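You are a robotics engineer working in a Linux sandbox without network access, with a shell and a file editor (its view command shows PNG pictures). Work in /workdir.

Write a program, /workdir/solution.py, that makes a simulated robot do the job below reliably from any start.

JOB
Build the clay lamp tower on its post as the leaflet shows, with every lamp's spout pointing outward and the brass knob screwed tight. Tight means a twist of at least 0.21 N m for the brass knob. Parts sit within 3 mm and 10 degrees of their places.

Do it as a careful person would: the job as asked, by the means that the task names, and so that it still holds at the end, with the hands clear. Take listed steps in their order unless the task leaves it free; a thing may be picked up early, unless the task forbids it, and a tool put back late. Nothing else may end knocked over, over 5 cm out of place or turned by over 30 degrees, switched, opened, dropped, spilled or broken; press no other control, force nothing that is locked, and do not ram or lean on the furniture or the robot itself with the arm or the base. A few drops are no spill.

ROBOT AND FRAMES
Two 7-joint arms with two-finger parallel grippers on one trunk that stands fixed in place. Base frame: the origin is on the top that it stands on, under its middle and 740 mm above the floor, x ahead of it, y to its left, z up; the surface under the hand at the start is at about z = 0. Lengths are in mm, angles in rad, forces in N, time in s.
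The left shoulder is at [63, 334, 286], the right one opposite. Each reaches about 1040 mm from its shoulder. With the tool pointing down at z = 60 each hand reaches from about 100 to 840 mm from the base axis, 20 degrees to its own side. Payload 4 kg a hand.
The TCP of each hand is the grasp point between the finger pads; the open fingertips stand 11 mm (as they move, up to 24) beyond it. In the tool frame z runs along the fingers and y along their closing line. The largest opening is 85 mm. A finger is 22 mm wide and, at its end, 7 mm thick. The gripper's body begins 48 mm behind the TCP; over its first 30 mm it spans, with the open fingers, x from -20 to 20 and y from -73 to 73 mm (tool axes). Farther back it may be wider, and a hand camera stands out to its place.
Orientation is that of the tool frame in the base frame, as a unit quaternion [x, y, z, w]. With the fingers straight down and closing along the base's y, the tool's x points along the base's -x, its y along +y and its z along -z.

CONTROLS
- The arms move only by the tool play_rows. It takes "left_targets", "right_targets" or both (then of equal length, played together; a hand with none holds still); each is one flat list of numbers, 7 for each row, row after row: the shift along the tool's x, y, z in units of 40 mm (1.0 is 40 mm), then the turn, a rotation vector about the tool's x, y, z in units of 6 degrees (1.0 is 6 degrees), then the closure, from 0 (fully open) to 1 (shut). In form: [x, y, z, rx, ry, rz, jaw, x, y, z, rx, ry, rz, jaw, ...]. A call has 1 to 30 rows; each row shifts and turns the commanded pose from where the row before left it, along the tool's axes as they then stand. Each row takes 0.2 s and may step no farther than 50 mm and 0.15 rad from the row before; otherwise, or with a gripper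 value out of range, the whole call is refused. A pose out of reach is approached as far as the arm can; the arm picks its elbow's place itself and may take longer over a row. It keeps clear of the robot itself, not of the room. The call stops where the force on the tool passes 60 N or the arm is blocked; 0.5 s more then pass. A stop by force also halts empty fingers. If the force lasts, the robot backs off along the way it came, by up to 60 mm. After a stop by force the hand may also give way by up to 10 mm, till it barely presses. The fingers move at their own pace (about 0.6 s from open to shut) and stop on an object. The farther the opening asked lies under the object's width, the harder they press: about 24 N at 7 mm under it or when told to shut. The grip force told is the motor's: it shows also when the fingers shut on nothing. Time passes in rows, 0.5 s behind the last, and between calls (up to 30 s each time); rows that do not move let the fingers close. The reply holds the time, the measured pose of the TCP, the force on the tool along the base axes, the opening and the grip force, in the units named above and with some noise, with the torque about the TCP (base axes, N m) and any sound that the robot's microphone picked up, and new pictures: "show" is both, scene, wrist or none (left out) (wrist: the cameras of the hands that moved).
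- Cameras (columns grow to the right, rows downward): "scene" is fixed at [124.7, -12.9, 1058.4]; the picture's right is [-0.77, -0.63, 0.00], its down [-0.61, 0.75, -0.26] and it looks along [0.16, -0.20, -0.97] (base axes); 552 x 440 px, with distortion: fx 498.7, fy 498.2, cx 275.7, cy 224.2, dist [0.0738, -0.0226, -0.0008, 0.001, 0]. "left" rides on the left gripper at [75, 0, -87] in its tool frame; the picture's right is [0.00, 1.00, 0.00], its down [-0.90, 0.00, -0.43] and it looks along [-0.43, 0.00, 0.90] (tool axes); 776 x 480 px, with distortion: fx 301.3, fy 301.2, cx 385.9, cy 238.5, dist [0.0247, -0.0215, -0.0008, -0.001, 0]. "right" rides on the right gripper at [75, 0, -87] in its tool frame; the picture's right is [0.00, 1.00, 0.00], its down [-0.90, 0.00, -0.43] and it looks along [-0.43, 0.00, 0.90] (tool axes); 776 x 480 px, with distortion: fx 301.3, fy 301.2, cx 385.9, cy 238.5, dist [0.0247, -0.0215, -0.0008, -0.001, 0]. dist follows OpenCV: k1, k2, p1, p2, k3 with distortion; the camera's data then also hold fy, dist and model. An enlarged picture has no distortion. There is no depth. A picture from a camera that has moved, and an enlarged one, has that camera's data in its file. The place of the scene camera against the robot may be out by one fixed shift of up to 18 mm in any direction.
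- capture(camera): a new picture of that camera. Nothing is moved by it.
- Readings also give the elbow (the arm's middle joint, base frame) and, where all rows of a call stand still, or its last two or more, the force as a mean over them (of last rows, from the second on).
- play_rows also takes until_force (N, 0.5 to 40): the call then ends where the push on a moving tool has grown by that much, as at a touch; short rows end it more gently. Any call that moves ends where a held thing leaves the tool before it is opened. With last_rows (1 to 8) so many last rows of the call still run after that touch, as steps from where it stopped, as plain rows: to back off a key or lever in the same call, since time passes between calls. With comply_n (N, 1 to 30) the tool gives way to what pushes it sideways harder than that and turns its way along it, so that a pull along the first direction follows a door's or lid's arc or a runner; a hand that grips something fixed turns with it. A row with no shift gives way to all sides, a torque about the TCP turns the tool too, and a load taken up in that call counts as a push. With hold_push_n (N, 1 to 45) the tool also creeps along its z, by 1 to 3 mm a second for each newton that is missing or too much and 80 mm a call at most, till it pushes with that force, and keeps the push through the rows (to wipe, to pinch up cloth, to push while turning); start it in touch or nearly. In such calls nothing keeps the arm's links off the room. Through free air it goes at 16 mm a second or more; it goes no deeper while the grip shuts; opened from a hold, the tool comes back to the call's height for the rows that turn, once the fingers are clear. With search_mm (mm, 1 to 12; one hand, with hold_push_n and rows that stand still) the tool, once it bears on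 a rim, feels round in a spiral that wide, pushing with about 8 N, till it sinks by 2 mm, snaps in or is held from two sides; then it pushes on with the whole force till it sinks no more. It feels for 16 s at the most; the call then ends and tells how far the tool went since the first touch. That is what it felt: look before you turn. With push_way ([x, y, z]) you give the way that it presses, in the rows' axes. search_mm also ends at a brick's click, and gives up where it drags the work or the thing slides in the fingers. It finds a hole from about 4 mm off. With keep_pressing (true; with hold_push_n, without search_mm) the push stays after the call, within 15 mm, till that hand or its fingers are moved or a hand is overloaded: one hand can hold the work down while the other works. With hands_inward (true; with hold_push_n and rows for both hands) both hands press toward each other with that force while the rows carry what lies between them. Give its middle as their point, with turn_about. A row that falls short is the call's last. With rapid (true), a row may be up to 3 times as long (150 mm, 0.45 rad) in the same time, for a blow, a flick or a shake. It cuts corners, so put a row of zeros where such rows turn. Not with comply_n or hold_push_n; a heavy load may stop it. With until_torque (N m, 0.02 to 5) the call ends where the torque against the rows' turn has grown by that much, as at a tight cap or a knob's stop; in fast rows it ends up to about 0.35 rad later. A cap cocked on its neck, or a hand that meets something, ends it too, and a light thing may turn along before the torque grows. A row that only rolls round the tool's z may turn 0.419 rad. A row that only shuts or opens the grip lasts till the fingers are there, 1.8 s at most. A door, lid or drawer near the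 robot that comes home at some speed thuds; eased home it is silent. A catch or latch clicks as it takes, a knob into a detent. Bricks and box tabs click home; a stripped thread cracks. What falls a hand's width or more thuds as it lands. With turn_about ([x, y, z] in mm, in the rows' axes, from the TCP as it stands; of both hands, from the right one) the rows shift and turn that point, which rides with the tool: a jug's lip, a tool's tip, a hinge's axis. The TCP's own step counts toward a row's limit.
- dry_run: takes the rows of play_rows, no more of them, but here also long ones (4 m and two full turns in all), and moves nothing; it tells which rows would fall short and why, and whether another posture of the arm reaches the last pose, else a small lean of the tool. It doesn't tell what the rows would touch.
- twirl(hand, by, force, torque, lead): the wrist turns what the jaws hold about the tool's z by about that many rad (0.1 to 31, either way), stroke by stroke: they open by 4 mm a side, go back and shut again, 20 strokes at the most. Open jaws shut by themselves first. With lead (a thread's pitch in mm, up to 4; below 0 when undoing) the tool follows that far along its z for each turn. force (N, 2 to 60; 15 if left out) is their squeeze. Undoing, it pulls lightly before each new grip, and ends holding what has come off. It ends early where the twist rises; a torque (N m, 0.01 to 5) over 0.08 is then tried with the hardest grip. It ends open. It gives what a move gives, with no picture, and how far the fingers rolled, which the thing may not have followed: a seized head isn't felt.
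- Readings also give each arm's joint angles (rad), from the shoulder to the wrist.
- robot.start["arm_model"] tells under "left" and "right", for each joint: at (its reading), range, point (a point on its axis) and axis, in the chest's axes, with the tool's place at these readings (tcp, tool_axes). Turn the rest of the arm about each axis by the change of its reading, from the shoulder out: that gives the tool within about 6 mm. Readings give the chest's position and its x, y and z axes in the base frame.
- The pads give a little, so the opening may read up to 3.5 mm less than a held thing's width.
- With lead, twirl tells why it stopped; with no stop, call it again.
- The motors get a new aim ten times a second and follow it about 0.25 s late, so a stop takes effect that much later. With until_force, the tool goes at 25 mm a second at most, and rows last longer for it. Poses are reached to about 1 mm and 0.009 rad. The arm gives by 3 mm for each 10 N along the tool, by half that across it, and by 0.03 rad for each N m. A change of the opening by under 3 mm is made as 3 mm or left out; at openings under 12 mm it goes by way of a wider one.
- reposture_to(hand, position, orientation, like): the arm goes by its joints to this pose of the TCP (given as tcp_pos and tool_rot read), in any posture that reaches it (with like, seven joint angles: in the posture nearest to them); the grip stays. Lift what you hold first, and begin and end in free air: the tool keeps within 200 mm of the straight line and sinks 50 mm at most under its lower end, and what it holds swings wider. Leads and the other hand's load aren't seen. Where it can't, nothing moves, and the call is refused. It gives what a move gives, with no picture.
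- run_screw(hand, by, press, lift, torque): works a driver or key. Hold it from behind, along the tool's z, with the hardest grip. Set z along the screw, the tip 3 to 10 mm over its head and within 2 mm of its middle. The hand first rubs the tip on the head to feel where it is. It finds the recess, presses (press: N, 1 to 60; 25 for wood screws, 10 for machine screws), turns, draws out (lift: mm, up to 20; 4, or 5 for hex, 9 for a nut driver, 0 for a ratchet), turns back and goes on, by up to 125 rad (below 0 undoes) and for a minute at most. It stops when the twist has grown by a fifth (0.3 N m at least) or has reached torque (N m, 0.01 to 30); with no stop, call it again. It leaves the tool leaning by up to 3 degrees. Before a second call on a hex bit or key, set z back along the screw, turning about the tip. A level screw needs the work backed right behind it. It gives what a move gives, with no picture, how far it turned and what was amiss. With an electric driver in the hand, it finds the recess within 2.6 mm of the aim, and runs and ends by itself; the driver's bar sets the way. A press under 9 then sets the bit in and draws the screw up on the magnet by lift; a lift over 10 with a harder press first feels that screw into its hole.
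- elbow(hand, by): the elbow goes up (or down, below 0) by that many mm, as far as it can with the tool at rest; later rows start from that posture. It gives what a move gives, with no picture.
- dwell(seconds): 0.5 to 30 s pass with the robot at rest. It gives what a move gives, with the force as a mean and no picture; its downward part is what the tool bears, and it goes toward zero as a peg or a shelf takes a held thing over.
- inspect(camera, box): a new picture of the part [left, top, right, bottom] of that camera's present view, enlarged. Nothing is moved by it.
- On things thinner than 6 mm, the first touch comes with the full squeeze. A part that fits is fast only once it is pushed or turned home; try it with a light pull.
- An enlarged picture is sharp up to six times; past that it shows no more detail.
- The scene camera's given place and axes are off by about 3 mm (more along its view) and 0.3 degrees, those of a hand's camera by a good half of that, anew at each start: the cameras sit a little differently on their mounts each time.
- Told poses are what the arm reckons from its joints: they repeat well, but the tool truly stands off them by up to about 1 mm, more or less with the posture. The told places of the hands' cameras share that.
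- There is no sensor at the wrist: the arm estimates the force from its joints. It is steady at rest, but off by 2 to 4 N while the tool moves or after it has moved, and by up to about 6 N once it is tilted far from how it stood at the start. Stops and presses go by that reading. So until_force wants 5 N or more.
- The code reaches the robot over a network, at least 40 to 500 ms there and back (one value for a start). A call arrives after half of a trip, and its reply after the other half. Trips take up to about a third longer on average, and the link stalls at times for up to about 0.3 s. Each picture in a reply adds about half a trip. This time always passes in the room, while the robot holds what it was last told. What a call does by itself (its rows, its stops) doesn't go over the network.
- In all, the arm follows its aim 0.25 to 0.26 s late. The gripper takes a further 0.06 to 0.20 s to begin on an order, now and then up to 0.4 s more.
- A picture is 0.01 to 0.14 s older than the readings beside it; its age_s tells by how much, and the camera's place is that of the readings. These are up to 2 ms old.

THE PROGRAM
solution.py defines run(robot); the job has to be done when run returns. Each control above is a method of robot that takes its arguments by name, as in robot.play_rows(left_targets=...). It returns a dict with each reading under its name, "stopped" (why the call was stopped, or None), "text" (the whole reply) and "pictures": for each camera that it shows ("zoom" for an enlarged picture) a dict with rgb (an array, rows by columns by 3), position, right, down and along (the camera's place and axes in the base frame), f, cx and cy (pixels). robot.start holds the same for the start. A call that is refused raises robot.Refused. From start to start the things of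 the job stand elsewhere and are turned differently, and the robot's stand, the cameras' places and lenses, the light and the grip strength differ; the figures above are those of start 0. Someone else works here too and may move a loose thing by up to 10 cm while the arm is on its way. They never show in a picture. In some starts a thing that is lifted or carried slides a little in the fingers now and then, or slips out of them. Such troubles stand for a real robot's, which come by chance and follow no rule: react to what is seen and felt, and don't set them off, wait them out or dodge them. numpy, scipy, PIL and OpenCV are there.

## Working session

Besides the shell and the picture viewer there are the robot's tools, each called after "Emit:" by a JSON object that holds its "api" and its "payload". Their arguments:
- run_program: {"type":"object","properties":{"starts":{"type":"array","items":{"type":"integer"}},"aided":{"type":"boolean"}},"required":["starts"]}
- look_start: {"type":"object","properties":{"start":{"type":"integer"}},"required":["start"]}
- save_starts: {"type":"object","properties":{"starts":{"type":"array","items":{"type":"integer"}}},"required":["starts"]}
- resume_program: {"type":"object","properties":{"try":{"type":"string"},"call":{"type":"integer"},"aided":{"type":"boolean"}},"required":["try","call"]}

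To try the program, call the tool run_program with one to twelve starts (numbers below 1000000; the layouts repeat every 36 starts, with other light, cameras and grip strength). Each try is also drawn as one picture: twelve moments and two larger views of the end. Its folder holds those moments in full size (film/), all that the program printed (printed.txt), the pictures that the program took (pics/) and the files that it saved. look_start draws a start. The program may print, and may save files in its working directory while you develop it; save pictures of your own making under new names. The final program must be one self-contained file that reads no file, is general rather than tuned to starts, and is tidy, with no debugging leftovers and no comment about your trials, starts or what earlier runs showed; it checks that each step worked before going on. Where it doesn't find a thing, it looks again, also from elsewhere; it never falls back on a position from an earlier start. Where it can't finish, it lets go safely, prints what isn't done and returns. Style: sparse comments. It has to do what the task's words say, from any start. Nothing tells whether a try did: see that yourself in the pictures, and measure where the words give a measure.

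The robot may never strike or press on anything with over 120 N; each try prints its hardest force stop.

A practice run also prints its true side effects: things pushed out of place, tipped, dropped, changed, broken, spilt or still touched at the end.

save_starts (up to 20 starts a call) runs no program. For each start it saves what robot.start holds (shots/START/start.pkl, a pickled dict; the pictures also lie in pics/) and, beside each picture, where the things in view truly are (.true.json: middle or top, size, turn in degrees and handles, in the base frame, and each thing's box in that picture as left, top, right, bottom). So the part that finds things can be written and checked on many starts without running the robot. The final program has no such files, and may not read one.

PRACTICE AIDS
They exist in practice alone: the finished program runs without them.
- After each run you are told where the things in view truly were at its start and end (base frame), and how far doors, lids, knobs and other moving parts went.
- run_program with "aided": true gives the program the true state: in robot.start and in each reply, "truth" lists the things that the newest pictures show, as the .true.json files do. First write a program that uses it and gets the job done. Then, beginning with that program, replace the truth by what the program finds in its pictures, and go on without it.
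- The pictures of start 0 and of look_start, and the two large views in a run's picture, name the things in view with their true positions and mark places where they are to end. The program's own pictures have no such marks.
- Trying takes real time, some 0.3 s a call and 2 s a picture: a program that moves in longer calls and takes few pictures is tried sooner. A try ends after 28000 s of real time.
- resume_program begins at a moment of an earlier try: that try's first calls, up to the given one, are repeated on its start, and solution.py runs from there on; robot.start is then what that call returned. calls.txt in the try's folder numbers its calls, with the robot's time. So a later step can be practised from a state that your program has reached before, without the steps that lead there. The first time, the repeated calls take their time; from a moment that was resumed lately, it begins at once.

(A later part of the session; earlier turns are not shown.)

Emit:
{"api": "run_program", "payload": {"starts": [5,8,15,22,24,28,31,33,2,13,25,30], "aided": true}}

```text
start 5: the program ran to its end; ended at 185 s after 178 calls; force stops 0; side effects: none; picture: runs/014_start5/film.png
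truly, at the start (base frame, mm): lamp tower foot middle [324.0, 197.0, 97.0], turned -177.0 degrees; short bead middle [388.0, 355.0, 26.0], turned -90.0 degrees; wide tier middle [333.0, 495.0, 28.0], turned -45.0 degrees; red oil lamp middle [189.0, 359.0, 25.0], turned -75.0 degrees; red oil lamp middle [184.0, 441.0, 25.0], turned -110.0 degrees; red oil lamp middle [147.0, 569.0, 25.0], turned -121.0 degrees; red oil lamp middle [279.0, 356.0, 25.0], turned -100.0 degrees; tall bead middle [199.0, -19.0, 35.0], turned 99.0 degrees; narrow tier middle [406.0, -117.0, 28.0], turned -89.0 degrees; yellow oil lamp middle [211.0, 62.0, 25.0], turned 0.0 degrees; yellow oil lamp middle [396.0, -9.0, 25.0], turned -106.0 degrees; yellow oil lamp middle [180.0, -111.0, 25.0], turned 166.0 degrees; yellow oil lamp middle [284.0, -101.0, 25.0], turned 142.0 degrees; brass knob middle [140.0, -198.0, 15.0], turned -92.0 degrees; narrow tier board middle [288.0, -40.0, 6.0], turned -90.0 degrees; leaflet middle [558.0, 210.0, 133.0], turned -90.0 degrees
truly, at the end (base frame, mm): lamp tower foot middle [324.0, 197.0, 97.0], turned -177.0 degrees; short bead middle [388.0, 355.0, 26.0], turned -90.0 degrees; wide tier middle [333.0, 495.0, 28.0], turned -45.0 degrees; red oil lamp middle [189.0, 359.0, 25.0], turned -75.0 degrees; red oil lamp middle [184.0, 441.0, 25.0], turned -110.0 degrees; red oil lamp middle [147.0, 569.0, 25.0], turned -121.0 degrees; red oil lamp middle [279.0, 356.0, 25.0], turned -100.0 degrees; tall bead middle [199.0, -19.0, 35.0], turned 99.0 degrees; narrow tier middle [406.0, -117.0, 28.0], turned -89.0 degrees; yellow oil lamp middle [211.0, 62.0, 25.0], turned 0.0 degrees; yellow oil lamp middle [396.0, -9.0, 25.0], turned -106.0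 degrees; yellow oil lamp middle [180.0, -111.0, 25.0], turned 166.0 degrees; yellow oil lamp middle [284.0, -101.0, 25.0], turned 142.0 degrees; brass knob middle [140.0, -198.0, 15.0], turned -92.0 degrees; cloth middle [276.0, 802.0, 26.0], its own corners [[272.0, 803.0, 1.0], [232.0, 895.0, 10.0], [225.0, 753.0, 16.0], [220.0, 699.0, 1.0]], 20% lying open; narrow tier board middle [288.0, -40.0, 6.0], turned -90.0 degrees

start 8: the program ran to its end; ended at 171 s after 177 calls; force stops 0; side effects: none; picture: runs/014_start8/film.png
truly, at the start (base frame, mm): lamp tower foot middle [215.0, 15.0, 97.0], turned -83.0 degrees; short bead middle [360.0, 89.0, 20.0], turned -176.0 degrees; wide tier middle [402.0, 354.0, 28.0], turned -170.0 degrees; red oil lamp middle [151.0, 163.0, 25.0], turned 169.0 degrees; red oil lamp middle [184.0, 241.0, 25.0], turned -110.0 degrees; red oil lamp middle [136.0, 325.0, 17.0], turned -161.0 degrees; red oil lamp middle [279.0, 156.0, 25.0], turned -100.0 degrees; tall bead middle [369.0, -119.0, 35.0], turned 138.0 degrees; narrow tier middle [400.0, -322.0, 28.0], turned -84.0 degrees; yellow oil lamp middle [154.0, -120.0, 25.0], turned -140.0 degrees; yellow oil lamp middle [150.0, -210.0, 25.0], turned 145.0 degrees; yellow oil lamp middle [188.0, -304.0, 25.0], turned -60.0 degrees; yellow oil lamp middle [279.0, -134.0, 25.0], turned -100.0 degrees; brass knob middle [171.0, -403.0, 15.0], turned -143.0 degrees; leaflet middle [560.0, -16.0, 133.0], turned -95.0 degrees; narrow tier board middle [288.0, -240.0, 6.0], turned -90.0 degrees
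truly, at the end (base frame, mm): lamp tower foot middle [215.0, 15.0, 97.0], turned -83.0 degrees; short bead middle [360.0, 89.0, 20.0], turned -176.0 degrees; wide tier middle [402.0, 354.0, 28.0], turned -170.0 degrees; red oil lamp middle [151.0, 163.0, 25.0], turned 169.0 degrees; red oil lamp middle [184.0, 241.0, 25.0], turned -110.0 degrees; red oil lamp middle [136.0, 325.0, 17.0], turned -161.0 degrees; red oil lamp middle [279.0, 156.0, 25.0], turned -100.0 degrees; tall bead middle [369.0, -119.0, 35.0], turned 138.0 degrees; narrow tier middle [400.0, -322.0, 28.0], turned -84.0 degrees; yellow oil lamp middle [154.0, -120.0, 25.0], turned -140.0 degrees; yellow oil lamp middle [150.0, -210.0, 25.0], turned 145.0 degrees; yellow oil lamp middle [188.0, -304.0, 25.0], turned -60.0 degrees; yellow oil lamp middle [279.0, -134.0, 25.0], turned -100.0 degrees; brass knob middle [171.0, -403.0, 15.0], turned -143.0 degrees; cloth middle [276.0, 602.0, 26.0], its own corners [[272.0, 603.0, 1.0], [232.0, 695.0, 10.0], [225.0, 553.0, 16.0], [220.0, 499.0, 1.0]], 20% lying open; narrow tier board middle [288.0, -240.0, 6.0], turned -90.0 degrees

start 15: the program ran to its end; ended at 175 s after 179 calls; force stops 0; side effects: none; picture: runs/014_start15/film.png
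truly, at the start (base frame, mm): lamp tower foot middle [247.0, 112.0, 97.0], turned -175.0 degrees; short bead middle [419.0, 160.0, 14.0], turned -31.0 degrees; wide tier middle [333.0, 395.0, 28.0], turned -45.0 degrees; red oil lamp middle [189.0, 259.0, 25.0], turned -75.0 degrees; red oil lamp middle [184.0, 341.0, 25.0], turned -110.0 degrees; red oil lamp middle [188.0, 420.0, 25.0], turned -60.0 degrees; red oil lamp middle [279.0, 256.0, 25.0], turned -100.0 degrees; tall bead middle [362.0, -7.0, 35.0], turned -85.0 degrees; narrow tier middle [385.0, -207.0, 28.0], turned -164.0 degrees; yellow oil lamp middle [170.0, -32.0, 25.0], turned -32.0 degrees; yellow oil lamp middle [184.0, -118.0, 25.0], turned -110.0 degrees; yellow oil lamp middle [153.0, -202.0, 25.0], turned -36.0 degrees; yellow oil lamp middle [282.0, -53.0, 25.0], turned 82.0 degrees; brass knob middle [154.0, -274.0, 27.0], turned -96.0 degrees; leaflet middle [576.0, 149.0, 133.0], turned -92.0 degrees; wide tier board middle [288.0, 360.0, 6.0], turned -90.0 degrees
truly, at the end (base frame, mm): lamp tower foot middle [247.0, 112.0, 97.0], turned -175.0 degrees; short bead middle [419.0, 160.0, 14.0], turned -31.0 degrees; wide tier middle [333.0, 395.0, 28.0], turned -45.0 degrees; red oil lamp middle [189.0, 259.0, 25.0], turned -75.0 degrees; red oil lamp middle [184.0, 341.0, 25.0], turned -110.0 degrees; red oil lamp middle [188.0, 420.0, 25.0], turned -60.0 degrees; red oil lamp middle [279.0, 256.0, 25.0], turned -100.0 degrees; tall bead middle [362.0, -7.0, 35.0], turned -85.0 degrees; narrow tier middle [385.0, -207.0, 28.0], turned -164.0 degrees; yellow oil lamp middle [170.0, -32.0, 25.0], turned -32.0 degrees; yellow oil lamp middle [184.0, -118.0, 25.0], turned -110.0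 degrees; yellow oil lamp middle [153.0, -202.0, 25.0], turned -36.0 degrees; yellow oil lamp middle [282.0, -53.0, 25.0], turned 82.0 degrees; brass knob middle [154.0, -274.0, 27.0], turned -96.0 degrees; cloth middle [276.0, 702.0, 26.0], its own corners [[273.0, 703.0, 1.0], [233.0, 795.0, 10.0], [225.0, 652.0, 16.0], [221.0, 599.0, 1.0]], 20% lying open; wide tier board middle [288.0, 360.0, 6.0], turned -90.0 degrees

start 22: the program ran to its end; ended at 168 s after 182 calls; force stops 0; side effects: none; picture: runs/014_start22/film.png
truly, at the start (base frame, mm): lamp tower foot middle [398.0, 110.0, 97.0], turned -90.0 degrees; short bead middle [518.0, 205.0, 19.0], turned -129.0 degrees; wide tier middle [441.0, 462.0, 28.0], turned -90.0 degrees; red oil lamp middle [300.0, 252.0, 25.0], turned -169.0 degrees; red oil lamp middle [284.0, 341.0, 25.0], turned -110.0 degrees; red oil lamp middle [235.0, 473.0, 16.0], turned -172.0 degrees; red oil lamp middle [415.0, 265.0, 25.0], turned -140.0 degrees; tall bead middle [374.0, -196.0, 35.0], turned -26.0 degrees; narrow tier middle [500.0, -199.0, 28.0], turned -168.0 degrees; yellow oil lamp middle [255.0, -14.0, 25.0], turned 49.0 degrees; yellow oil lamp middle [284.0, -119.0, 25.0], turned -110.0 degrees; yellow oil lamp middle [470.0, -29.0, 25.0], turned -57.0 degrees; yellow oil lamp middle [379.0, -34.0, 25.0], turned -100.0 degrees; brass knob middle [388.0, -265.0, 27.0], turned 113.0 degrees; wide tier board middle [388.0, 360.0, 6.0], turned -90.0 degrees; narrow tier board middle [388.0, -140.0, 6.0], turned -90.0 degrees
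truly, at the end (base frame, mm): lamp tower foot middle [398.0, 110.0, 97.0], turned -90.0 degrees; short bead middle [518.0, 205.0, 19.0], turned -129.0 degrees; wide tier middle [441.0, 462.0, 28.0], turned -90.0 degrees; red oil lamp middle [300.0, 252.0, 25.0], turned -169.0 degrees; red oil lamp middle [284.0, 341.0, 25.0], turned -110.0 degrees; red oil lamp middle [235.0, 473.0, 16.0], turned -172.0 degrees; red oil lamp middle [415.0, 265.0, 25.0], turned -140.0 degrees; tall bead middle [374.0, -196.0, 35.0], turned -26.0 degrees; narrow tier middle [500.0, -199.0, 28.0], turned -168.0 degrees; yellow oil lamp middle [255.0, -14.0, 25.0], turned 49.0 degrees; yellow oil lamp middle [284.0, -119.0, 25.0], turned -110.0 degrees; yellow oil lamp middle [470.0, -29.0, 25.0], turned -57.0 degrees; yellow oil lamp middle [379.0, -34.0, 25.0], turned -100.0 degrees; brass knob middle [388.0, -265.0, 27.0], turned 113.0 degrees; cloth middle [376.0, 702.0, 26.0], its own corners [[373.0, 703.0, 1.0], [333.0, 795.0, 10.0], [325.0, 652.0, 16.0], [321.0, 599.0, 1.0]], 20% lying open; narrow tier board middle [388.0, -140.0, 6.0], turned -90.0 degrees

start 24: the program ran to its end; ended at 198 s after 178 calls; force stops 0; side effects: none; picture: runs/014_start24/film.png
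truly, at the start (base frame, mm): lamp tower foot middle [232.0, 210.0, 97.0], turned 162.0 degrees; short bead middle [393.0, 258.0, 14.0], turned 56.0 degrees; wide tier middle [330.0, 500.0, 28.0], turned -46.0 degrees; red oil lamp middle [185.0, 365.0, 25.0], turned -76.0 degrees; red oil lamp middle [181.0, 448.0, 25.0], turned -111.0 degrees; red oil lamp middle [275.0, 361.0, 25.0], turned -101.0 degrees; tall bead middle [416.0, 34.0, 35.0], turned -85.0 degrees; narrow tier middle [303.0, -59.0, 28.0], turned -4.0 degrees; yellow oil lamp middle [246.0, 59.0, 25.0], turned 37.0 degrees; yellow oil lamp middle [181.0, -26.0, 25.0], turned -111.0 degrees; yellow oil lamp middle [183.0, -111.0, 25.0], turned -61.0 degrees; yellow oil lamp middle [455.0, -53.0, 12.0], turned 98.0 degrees; brass knob middle [170.0, -181.0, 27.0], turned -61.0 degrees; narrow tier board middle [284.0, -48.0, 6.0], turned -91.0 degrees; leaflet middle [573.0, 213.0, 133.0], turned -87.0 degrees; wide tier board middle [285.0, 465.0, 6.0], turned -91.0 degrees
truly, at the end (base frame, mm): lamp tower foot middle [232.0, 210.0, 97.0], turned 162.0 degrees; short bead middle [393.0, 258.0, 14.0], turned 56.0 degrees; wide tier middle [330.0, 500.0, 28.0], turned -46.0 degrees; red oil lamp middle [185.0, 365.0, 25.0], turned -76.0 degrees; red oil lamp middle [181.0, 448.0, 25.0], turned -111.0 degrees; red oil lamp middle [185.0, 527.0, 25.0], turned -61.0 degrees; red oil lamp middle [275.0, 361.0, 25.0], turned -101.0 degrees; tall bead middle [416.0, 34.0, 35.0], turned -85.0 degrees; narrow tier middle [303.0, -59.0, 28.0], turned -4.0 degrees; yellow oil lamp middle [246.0, 59.0, 25.0], turned 37.0 degrees; yellow oil lamp middle [181.0, -26.0, 25.0], turned -111.0 degrees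; yellow oil lamp middle [183.0, -111.0, 25.0], turned -61.0 degrees; yellow oil lamp middle [455.0, -53.0, 12.0], turned 98.0 degrees; brass knob middle [170.0, -181.0, 27.0], turned -61.0 degrees; cloth middle [276.0, 802.0, 26.0], its own corners [[273.0, 803.0, 1.0], [233.0, 895.0, 10.0], [225.0, 752.0, 16.0], [221.0, 699.0, 1.0]], 20% lying open; narrow tier board middle [284.0, -48.0, 6.0], turned -91.0 degrees

start 28: the program ran to its end; ended at 205 s after 181 calls; force stops 0; side effects: none; picture: runs/014_start28/film.png
truly, at the start (base frame, mm): lamp tower foot middle [266.0, 212.0, 97.0], turned -101.0 degrees; short bead middle [388.0, 355.0, 26.0], turned -90.0 degrees; wide tier middle [333.0, 495.0, 28.0], turned -45.0 degrees; red oil lamp middle [189.0, 359.0, 25.0], turned -75.0 degrees; red oil lamp middle [184.0, 441.0, 25.0], turned -110.0 degrees; red oil lamp middle [279.0, 356.0, 25.0], turned -100.0 degrees; tall bead middle [421.0, 71.0, 35.0], turned -109.0 degrees; narrow tier middle [388.0, -92.0, 28.0], turned -81.0 degrees; yellow oil lamp middle [189.0, 59.0, 25.0], turned -75.0 degrees; yellow oil lamp middle [157.0, -18.0, 25.0], turned 170.0 degrees; yellow oil lamp middle [188.0, -104.0, 25.0], turned -60.0 degrees; yellow oil lamp middle [278.0, 36.0, 25.0], turned -131.0 degrees; brass knob middle [129.0, -222.0, 11.0], turned 159.0 degrees; narrow tier board middle [288.0, -40.0, 6.0], turned -90.0 degrees; leaflet middle [575.0, 233.0, 133.0], turned -91.0 degrees; wide tier board middle [288.0, 460.0, 6.0], turned -90.0 degrees
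truly, at the end (base frame, mm): lamp tower foot middle [266.0, 212.0, 97.0], turned -101.0 degrees; short bead middle [388.0, 355.0, 26.0], turned -90.0 degrees; wide tier middle [333.0, 495.0, 28.0], turned -45.0 degrees; red oil lamp middle [189.0, 359.0, 25.0], turned -75.0 degrees; red oil lamp middle [184.0, 441.0, 25.0], turned -110.0 degrees; red oil lamp middle [137.0, 551.0, 18.0], turned 135.0 degrees; red oil lamp middle [279.0, 356.0, 25.0], turned -100.0 degrees; tall bead middle [421.0, 71.0, 35.0], turned -109.0 degrees; narrow tier middle [388.0, -92.0, 28.0], turned -81.0 degrees; yellow oil lamp middle [189.0, 59.0, 25.0], turned -75.0 degrees; yellow oil lamp middle [157.0, -18.0, 25.0], turned 170.0 degrees; yellow oil lamp middle [188.0, -104.0, 25.0], turned -60.0 degrees; yellow oil lamp middle [278.0, 36.0, 25.0], turned -131.0 degrees; brass knob middle [129.0, -222.0, 11.0], turned 159.0 degrees; cloth middle [276.0, 802.0, 26.0], its own corners [[273.0, 803.0, 1.0], [233.0, 895.0, 10.0], [225.0, 752.0, 16.0], [221.0, 699.0, 1.0]], 20% lying open; narrow tier board middle [288.0, -40.0, 6.0], turned -90.0 degrees

start 31: the program ran to its end; ended at 206 s after 177 calls; force stops 0; side effects: none; picture: runs/014_start31/film.png
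truly, at the start (base frame, mm): lamp tower foot middle [363.0, 114.0, 97.0], turned -88.0 degrees; short bead middle [488.0, 255.0, 26.0], turned -90.0 degrees; wide tier middle [433.0, 395.0, 28.0], turned -45.0 degrees; red oil lamp middle [289.0, 259.0, 25.0], turned -75.0 degrees; red oil lamp middle [237.0, 343.0, 19.0], turned 84.0 degrees; red oil lamp middle [235.0, 425.0, 14.0], turned 173.0 degrees; red oil lamp middle [379.0, 256.0, 25.0], turned -100.0 degrees; tall bead middle [503.0, -76.0, 35.0], turned 101.0 degrees; narrow tier middle [488.0, -218.0, 28.0], turned -55.0 degrees; yellow oil lamp middle [278.0, -30.0, 25.0], turned -78.0 degrees; yellow oil lamp middle [269.0, -107.0, 25.0], turned -113.0 degrees; yellow oil lamp middle [356.0, -160.0, 25.0], turned 118.0 degrees; yellow oil lamp middle [372.0, -44.0, 25.0], turned 163.0 degrees; brass knob middle [363.0, -254.0, 27.0], turned 176.0 degrees; wide tier board middle [388.0, 360.0, 6.0], turned -90.0 degrees; narrow tier board middle [372.0, -133.0, 6.0], turned -93.0 degrees
truly, at the end (base frame, mm): lamp tower foot middle [423.0, 113.0, 97.0], turned -88.0 degrees; short bead middle [488.0, 255.0, 26.0], turned -90.0 degrees; wide tier middle [433.0, 395.0, 28.0], turned -45.0 degrees; red oil lamp middle [289.0, 259.0, 25.0], turned -75.0 degrees; red oil lamp middle [237.0, 343.0, 19.0], turned 84.0 degrees; red oil lamp middle [235.0, 425.0, 14.0], turned 173.0 degrees; red oil lamp middle [379.0, 256.0, 25.0], turned -100.0 degrees; tall bead middle [503.0, -76.0, 35.0], turned 101.0 degrees; narrow tier middle [488.0, -218.0, 28.0], turned -55.0 degrees; yellow oil lamp middle [278.0, -30.0, 25.0], turned -78.0 degrees; yellow oil lamp middle [269.0, -107.0, 25.0], turned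 -113.0 degrees; yellow oil lamp middle [356.0, -160.0, 25.0], turned 118.0 degrees; yellow oil lamp middle [372.0, -44.0, 25.0], turned 163.0 degrees; brass knob middle [363.0, -254.0, 27.0], turned 176.0 degrees; cloth middle [376.0, 702.0, 26.0], its own corners [[372.0, 703.0, 1.0], [332.0, 795.0, 10.0], [325.0, 653.0, 16.0], [320.0, 599.0, 1.0]], 20% lying open; narrow tier board middle [372.0, -133.0, 6.0], turned -93.0 degrees

start 33: the program ran to its end; ended at 152 s after 175 calls; force stops 0; side effects: none; picture: runs/014_start33/film.png
truly, at the start (base frame, mm): lamp tower foot middle [395.0, -202.0, 97.0], turned -176.0 degrees; short bead middle [464.0, -44.0, 26.0], turned -91.0 degrees; wide tier middle [427.0, 114.0, 28.0], turned 178.0 degrees; red oil lamp middle [265.0, -36.0, 25.0], turned -76.0 degrees; red oil lamp middle [269.0, 218.0, 15.0], turned -138.0 degrees; red oil lamp middle [266.0, 125.0, 25.0], turned -61.0 degrees; red oil lamp middle [355.0, -41.0, 25.0], turned -101.0 degrees; tall bead middle [512.0, -412.0, 35.0], turned -13.0 degrees; narrow tier middle [467.0, -526.0, 28.0], turned 106.0 degrees; yellow oil lamp middle [289.0, -341.0, 25.0], turned -75.0 degrees; yellow oil lamp middle [284.0, -419.0, 25.0], turned -110.0 degrees; yellow oil lamp middle [232.0, -489.0, 13.0], turned -86.0 degrees; yellow oil lamp middle [419.0, -363.0, 25.0], turned 70.0 degrees; brass knob middle [300.0, -605.0, 21.0], turned -78.0 degrees; narrow tier board middle [388.0, -440.0, 6.0], turned -90.0 degrees; leaflet middle [652.0, -113.0, 133.0], turned -91.0 degrees
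truly, at the end (base frame, mm): lamp tower foot middle [395.0, -202.0, 97.0], turned -176.0 degrees; short bead middle [464.0, -44.0, 26.0], turned -91.0 degrees; wide tier middle [427.0, 114.0, 28.0], turned 178.0 degrees; red oil lamp middle [265.0, -36.0, 25.0], turned -76.0 degrees; red oil lamp middle [269.0, 218.0, 15.0], turned -138.0 degrees; red oil lamp middle [266.0, 125.0, 25.0], turned -61.0 degrees; red oil lamp middle [355.0, -41.0, 25.0], turned -101.0 degrees; tall bead middle [512.0, -412.0, 35.0], turned -13.0 degrees; narrow tier middle [467.0, -526.0, 28.0], turned 106.0 degrees; yellow oil lamp middle [289.0, -341.0, 25.0], turned -75.0 degrees; yellow oil lamp middle [284.0, -419.0, 25.0], turned -110.0 degrees; yellow oil lamp middle [232.0, -489.0, 13.0], turned -86.0 degrees; yellow oil lamp middle [419.0, -363.0, 25.0], turned 70.0 degrees; brass knob middle [300.0, -605.0, 21.0], turned -78.0 degrees; cloth middle [376.0, 402.0, 26.0], its own corners [[373.0, 403.0, 1.0], [333.0, 495.0, 10.0], [325.0, 352.0, 16.0], [321.0, 299.0, 1.0]], 20% lying open; narrow tier board middle [388.0, -440.0, 6.0], turned -90.0 degrees

start 2: the program ran to its end; ended at 175 s after 179 calls; force stops 0; side effects: none; picture: runs/014_start2/film.png
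truly, at the start (base frame, mm): lamp tower foot middle [430.0, -234.0, 97.0], turned -89.0 degrees; short bead middle [498.0, -96.0, 26.0], turned -89.0 degrees; wide tier middle [480.0, 101.0, 28.0], turned 175.0 degrees; red oil lamp middle [299.0, -96.0, 25.0], turned -74.0 degrees; red oil lamp middle [293.0, -13.0, 25.0], turned -109.0 degrees; red oil lamp middle [318.0, 122.0, 25.0], turned 100.0 degrees; red oil lamp middle [389.0, -97.0, 25.0], turned -99.0 degrees; tall bead middle [490.0, -387.0, 35.0], turned -90.0 degrees; narrow tier middle [460.0, -522.0, 28.0], turned -111.0 degrees; yellow oil lamp middle [255.0, -354.0, 25.0], turned -158.0 degrees; yellow oil lamp middle [286.0, -471.0, 25.0], turned -110.0 degrees; yellow oil lamp middle [289.0, -556.0, 25.0], turned -60.0 degrees; yellow oil lamp middle [416.0, -390.0, 25.0], turned -44.0 degrees; brass knob middle [345.0, -607.0, 33.0], turned 90.0 degrees; narrow tier board middle [390.0, -492.0, 6.0], turned -90.0 degrees; wide tier board middle [396.0, 7.0, 6.0], turned -89.0 degrees
truly, at the end (base frame, mm): lamp tower foot middle [430.0, -234.0, 97.0], turned -89.0 degrees; short bead middle [498.0, -96.0, 26.0], turned -89.0 degrees; wide tier middle [480.0, 101.0, 28.0], turned 175.0 degrees; red oil lamp middle [299.0, -96.0, 25.0], turned -74.0 degrees; red oil lamp middle [293.0, -13.0, 25.0], turned -109.0 degrees; red oil lamp middle [318.0, 122.0, 25.0], turned 100.0 degrees; red oil lamp middle [389.0, -97.0, 25.0], turned -99.0 degrees; tall bead middle [490.0, -387.0, 35.0], turned -90.0 degrees; narrow tier middle [460.0, -522.0, 28.0], turned -111.0 degrees; yellow oil lamp middle [255.0, -354.0, 25.0], turned -158.0 degrees; yellow oil lamp middle [286.0, -471.0, 25.0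], turned -110.0 degrees; yellow oil lamp middle [289.0, -556.0, 25.0], turned -60.0 degrees; yellow oil lamp middle [416.0, -390.0, 25.0], turned -44.0 degrees; brass knob middle [345.0, -607.0, 33.0], turned 90.0 degrees; cloth middle [376.0, 352.0, 26.0], its own corners [[373.0, 353.0, 1.0], [333.0, 445.0, 10.0], [325.0, 302.0, 16.0], [321.0, 249.0, 1.0]], 20% lying open; narrow tier board middle [390.0, -492.0, 6.0], turned -90.0 degrees

start 13: the program ran to its end; ended at 161 s after 176 calls; force stops 0; side effects: none; picture: runs/014_start13/film.png
truly, at the start (base frame, mm): lamp tower foot middle [464.0, -237.0, 97.0], turned 86.0 degrees; short bead middle [492.0, -90.0, 26.0], turned -87.0 degrees; wide tier middle [430.0, 47.0, 28.0], turned -42.0 degrees; red oil lamp middle [294.0, -96.0, 25.0], turned -72.0 degrees; red oil lamp middle [285.0, -14.0, 25.0], turned -107.0 degrees; red oil lamp middle [239.0, 156.0, 16.0], turned -72.0 degrees; red oil lamp middle [384.0, -94.0, 25.0], turned -97.0 degrees; tall bead middle [524.0, -371.0, 35.0], turned -177.0 degrees; narrow tier middle [481.0, -507.0, 28.0], turned -3.0 degrees; yellow oil lamp middle [261.0, -389.0, 25.0], turned 114.0 degrees; yellow oil lamp middle [317.0, -464.0, 25.0], turned 2.0 degrees; yellow oil lamp middle [326.0, -533.0, 25.0], turned 98.0 degrees; yellow oil lamp middle [360.0, -369.0, 25.0], turned 5.0 degrees; brass knob middle [321.0, -625.0, 27.0], turned -73.0 degrees; narrow tier board middle [388.0, -490.0, 6.0], turned -90.0 degrees; leaflet middle [663.0, -191.0, 133.0], turned -89.0 degrees
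truly, at the end (base frame, mm): lamp tower foot middle [464.0, -237.0, 97.0], turned 86.0 degrees; short bead middle [492.0, -90.0, 26.0], turned -87.0 degrees; wide tier middle [430.0, 47.0, 28.0], turned -42.0 degrees; red oil lamp middle [294.0, -96.0, 25.0], turned -72.0 degrees; red oil lamp middle [285.0, -14.0, 25.0], turned -107.0 degrees; red oil lamp middle [239.0, 156.0, 16.0], turned -72.0 degrees; red oil lamp middle [384.0, -94.0, 25.0], turned -97.0 degrees; tall bead middle [524.0, -371.0, 35.0], turned -177.0 degrees; narrow tier middle [481.0, -507.0, 28.0], turned -3.0 degrees; yellow oil lamp middle [261.0, -389.0, 25.0], turned 114.0 degrees; yellow oil lamp middle [317.0, -464.0, 25.0], turned 2.0 degrees; yellow oil lamp middle [326.0, -533.0, 25.0], turned 98.0 degrees; yellow oil lamp middle [360.0, -369.0, 25.0], turned 5.0 degrees; brass knob middle [321.0, -625.0, 27.0], turned -73.0 degrees; cloth middle [376.0, 352.0, 26.0], its own corners [[372.0, 353.0, 1.0], [333.0, 445.0, 10.0], [325.0, 303.0, 16.0], [320.0, 249.0, 1.0]], 20% lying open; narrow tier board middle [388.0, -490.0, 6.0], turned -90.0 degrees

start 25: the program ran to its end; ended at 201 s after 175 calls; force stops 0; side effects: none; picture: runs/014_start25/film.png
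truly, at the start (base frame, mm): lamp tower foot middle [380.0, -251.0, 97.0], turned -94.0 degrees; short bead middle [439.0, -89.0, 26.0], turned -88.0 degrees; wide tier middle [378.0, 48.0, 28.0], turned -43.0 degrees; red oil lamp middle [240.0, -94.0, 25.0], turned -73.0 degrees; red oil lamp middle [186.0, -18.0, 20.0], turned 92.0 degrees; red oil lamp middle [192.0, 139.0, 25.0], turned 168.0 degrees; red oil lamp middle [330.0, -93.0, 25.0], turned -98.0 degrees; tall bead middle [468.0, -409.0, 35.0], turned -42.0 degrees; narrow tier middle [419.0, -579.0, 28.0], turned 12.0 degrees; yellow oil lamp middle [214.0, -353.0, 25.0], turned 167.0 degrees; yellow oil lamp middle [234.0, -469.0, 25.0], turned -110.0 degrees; yellow oil lamp middle [238.0, -554.0, 25.0], turned -60.0 degrees; yellow oil lamp middle [358.0, -387.0, 25.0], turned -46.0 degrees; narrow tier board middle [338.0, -490.0, 6.0], turned -90.0 degrees; leaflet middle [630.0, -243.0, 133.0], turned -89.0 degrees; wide tier board middle [335.0, 11.0, 6.0], turned -88.0 degrees
truly, at the end (base frame, mm): lamp tower foot middle [380.0, -251.0, 97.0], turned -94.0 degrees; short bead middle [439.0, -89.0, 26.0], turned -88.0 degrees; wide tier middle [378.0, 48.0, 28.0], turned -43.0 degrees; red oil lamp middle [240.0, -94.0, 25.0], turned -73.0 degrees; red oil lamp middle [186.0, -18.0, 20.0], turned 92.0 degrees; red oil lamp middle [192.0, 139.0, 25.0], turned 168.0 degrees; red oil lamp middle [330.0, -93.0, 25.0], turned -98.0 degrees; tall bead middle [468.0, -409.0, 35.0], turned -42.0 degrees; narrow tier middle [419.0, -579.0, 28.0], turned 12.0 degrees; yellow oil lamp middle [214.0, -353.0, 25.0], turned 167.0 degrees; yellow oil lamp middle [234.0, -469.0, 25.0], turned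 -110.0 degrees; yellow oil lamp middle [238.0, -554.0, 25.0], turned -60.0 degrees; yellow oil lamp middle [358.0, -387.0, 25.0], turned -46.0 degrees; brass knob middle [173.0, -629.0, 21.0], turned 180.0 degrees; cloth middle [326.0, 352.0, 26.0], its own corners [[323.0, 353.0, 1.0], [283.0, 445.0, 10.0], [275.0, 302.0, 16.0], [271.0, 249.0, 1.0]], 20% lying open; narrow tier board middle [338.0, -490.0, 6.0], turned -90.0 degrees

start 30: the program ran to its end; ended at 157 s after 177 calls; force stops 0; side effects: none; picture: runs/014_start30/film.png
truly, at the start (base frame, mm): lamp tower foot middle [366.0, -136.0, 97.0], turned -97.0 degrees; short bead middle [488.0, 5.0, 26.0], turned -90.0 degrees; wide tier middle [433.0, 145.0, 28.0], turned -45.0 degrees; red oil lamp middle [289.0, 9.0, 25.0], turned -75.0 degrees; red oil lamp middle [284.0, 91.0, 25.0], turned -110.0 degrees; red oil lamp middle [288.0, 170.0, 25.0], turned -60.0 degrees; red oil lamp middle [379.0, 6.0, 25.0], turned -100.0 degrees; tall bead middle [501.0, -312.0, 35.0], turned 155.0 degrees; narrow tier middle [452.0, -469.0, 28.0], turned 10.0 degrees; yellow oil lamp middle [333.0, -275.0, 25.0], turned 151.0 degrees; yellow oil lamp middle [284.0, -369.0, 25.0], turned -110.0 degrees; yellow oil lamp middle [288.0, -454.0, 25.0], turned -60.0 degrees; yellow oil lamp middle [414.0, -287.0, 25.0], turned -173.0 degrees; brass knob middle [258.0, -593.0, 15.0], turned 66.0 degrees; narrow tier board middle [388.0, -390.0, 6.0], turned -90.0 degrees; leaflet middle [685.0, -158.0, 133.0], turned -90.0 degrees
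truly, at the end (base frame, mm): lamp tower foot middle [366.0, -136.0, 97.0], turned -97.0 degrees; short bead middle [488.0, 5.0, 26.0], turned -90.0 degrees; wide tier middle [433.0, 145.0, 28.0], turned -45.0 degrees; red oil lamp middle [289.0, 9.0, 25.0], turned -75.0 degrees; red oil lamp middle [284.0, 91.0, 25.0], turned -110.0 degrees; red oil lamp middle [288.0, 170.0, 25.0], turned -60.0 degrees; red oil lamp middle [379.0, 6.0, 25.0], turned -100.0 degrees; tall bead middle [501.0, -312.0, 35.0], turned 155.0 degrees; narrow tier middle [452.0, -469.0, 28.0], turned 10.0 degrees; yellow oil lamp middle [333.0, -275.0, 25.0], turned 151.0 degrees; yellow oil lamp middle [284.0, -369.0, 25.0], turned -110.0 degrees; yellow oil lamp middle [288.0, -454.0, 25.0], turned -60.0 degrees; yellow oil lamp middle [414.0, -287.0, 25.0], turned -173.0 degrees; brass knob middle [258.0, -593.0, 15.0], turned 66.0 degrees; cloth middle [376.0, 452.0, 26.0], its own corners [[372.0, 453.0, 1.0], [333.0, 545.0, 10.0], [325.0, 403.0, 16.0], [320.0, 349.0, 1.0]], 20% lying open; narrow tier board middle [388.0, -390.0, 6.0], turned -90.0 degrees
```

```bash
cd /workdir; cat > dev/errs.py <<'EOF'
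import sys,re,glob,numpy as np
for f in sorted(glob.glob(sys.argv[1]+'*/log.txt')):
    print('==',f.split('/')[1])
    for l in open(f):
        m=re.search(r'examine (.*) m([\d.]+) n(\d+) err \[(.*)\] tilt (\d+)/(\d+) dyaw (\S+)',l)
        if m:
            e=np.array(m[4].split(),float)
            if np.linalg.norm(e)>3 or abs(int(m[5])-int(m[6]))>4 or abs(float(m[7]))>4 or float(m[2])>0.9: print(l.rstrip()[:170])
        elif re.search('TROUBLE|off:|stopped|reposture|no reach|rss|post|survey',l) and 'survey: 15' not in l: print(l.rstrip()[:170])
EOF
python3 dev/errs.py runs/014
```

```text
== 014_start13
   49    off: red lamp [241.1 158.3  15.1] err [5.5 1.1 0.9] tilt 53/47 dyaw 0.0
   49    off: yellow lamp [ 256.7 -391.9   20. ] err [-0.7 -1.1 -5. ] tilt 0/0 dyaw 2.2
  152    post 86.0 clear 1.73 [-0.3  0. ] ('err', array([ 0.2, -1.7]), np.float64(0.0))
  159 rss 294
== 014_start15
  155    examine red lamp m0.20 n64 err [ 3.  -1.3  0.3] tilt 9/0 dyaw -0.4 #164
  166    post 5.0 clear 1.99 [0.5 0.8] ('err', array([-0.7, -0.7]), np.float64(0.0))
  173 rss 295
== 014_start2
   76    examine yellow lamp m0.24 n57 err [ 1.2 -2.5  0.4] tilt 8/0 dyaw 0.8 #61
  120    examine red lamp m0.20 n58 err [ 1.  -2.8  0.2] tilt 6/0 dyaw 0.3 #116
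  134    examine red lamp m0.21 n55 err [ 1.2 -2.   0.5] tilt 8/0 dyaw 0.5 #135
  165    post 1.0 clear 1.96 [-0.   0.4] ('err', array([ 0. , -1.2]), np.float64(0.0))
  172 rss 295
== 014_start22
   49    off: red lamp [234.3 469.5  12.9] err [ 1.7 -4.6 -0. ] tilt 52/49 dyaw 0.0
   67    examine brass knob m0.54 n66 err [-0.5 -0.3  0. ] tilt 84/90 dyaw 0.0 #53
  129    examine red lamp m0.22 n59 err [ 2.4 -1.5 -0.1] tilt 6/0 dyaw 0.7 #139
  160    post 0.0 clear 1.86 [-0.9  0.5] ('err', array([-0., -1.]), np.float64(0.0))
  166 rss 295
== 014_start24
   52    off: red lamp [185.9 446.1  27.2] err [ 1.1 -0.5  1.6] tilt 12/0 dyaw 1.1
   52    off: brass knob [ 168.7 -180.8   23.4] err [-1.3  0.2 -3.6] tilt 102/90 dyaw 0.0
  188    post 72.0 clear 2.09 [-0.4  0.3] ('err', array([-0.9, -0.5]), np.float64(0.0))
  195 rss 294
== 014_start25
  120    examine yellow lamp m0.21 n64 err [-0.8  1.3  0.1] tilt 6/0 dyaw -0.8 #97
  190    post 86.0 clear 1.90 [0.6 0.3] ('err', array([-0.5, -1.5]), np.float64(0.0))
  198 rss 294
== 014_start28
  195    post 79.0 clear 1.95 [0.6 0. ] ('err', array([ 0.3, -0.6]), np.float64(0.0))
  202 rss 295
== 014_start30
   48    off: brass knob [ 257.3 -591.8   11.9] err [-0.7  1.2 -3.1] tilt 78/90 dyaw 0.0
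  124    examine red lamp m0.29 n59 err [1.4 2.6 0.3] tilt 10/0 dyaw 1.2 #136
  147    post 83.0 clear 2.12 [-0.2 -0.6] ('err', array([0.4, 0.8]), np.float64(0.0))
  154 rss 295
== 014_start31
   56    off: red lamp [234.4 343.2  14.7] err [-4.8  1.1 -7.5] tilt 55/49 dyaw 0.0
   56    off: red lamp [232.7 421.8  11.5] err [-1.9  0.8 -2.5] tilt 0/12 dyaw 0.0
  198 TROUBLE the tower is not where it was
  203 rss 295
== 014_start33
  142    post 4.0 clear 1.88 [-0.5  0.3] ('err', array([0.7, 0.1]), np.float64(0.0))
  150 rss 295
== 014_start5
  176    post 3.0000000000000004 clear 1.94 [-0.1 -0.2] ('err', array([-0.8,  0.5]), np.float64(0.0))
  182 rss 295
== 014_start8
   48    off: brass knob [ 184.4 -406.    25.9] err [13.4 -3.  10.9] tilt 29/90 dyaw 0.0
  163    post 6.000000000000001 clear 1.95 [ 0.6 -0.1] ('err', array([-0.4,  1. ]), np.float64(-1.0))
  169 rss 294
```

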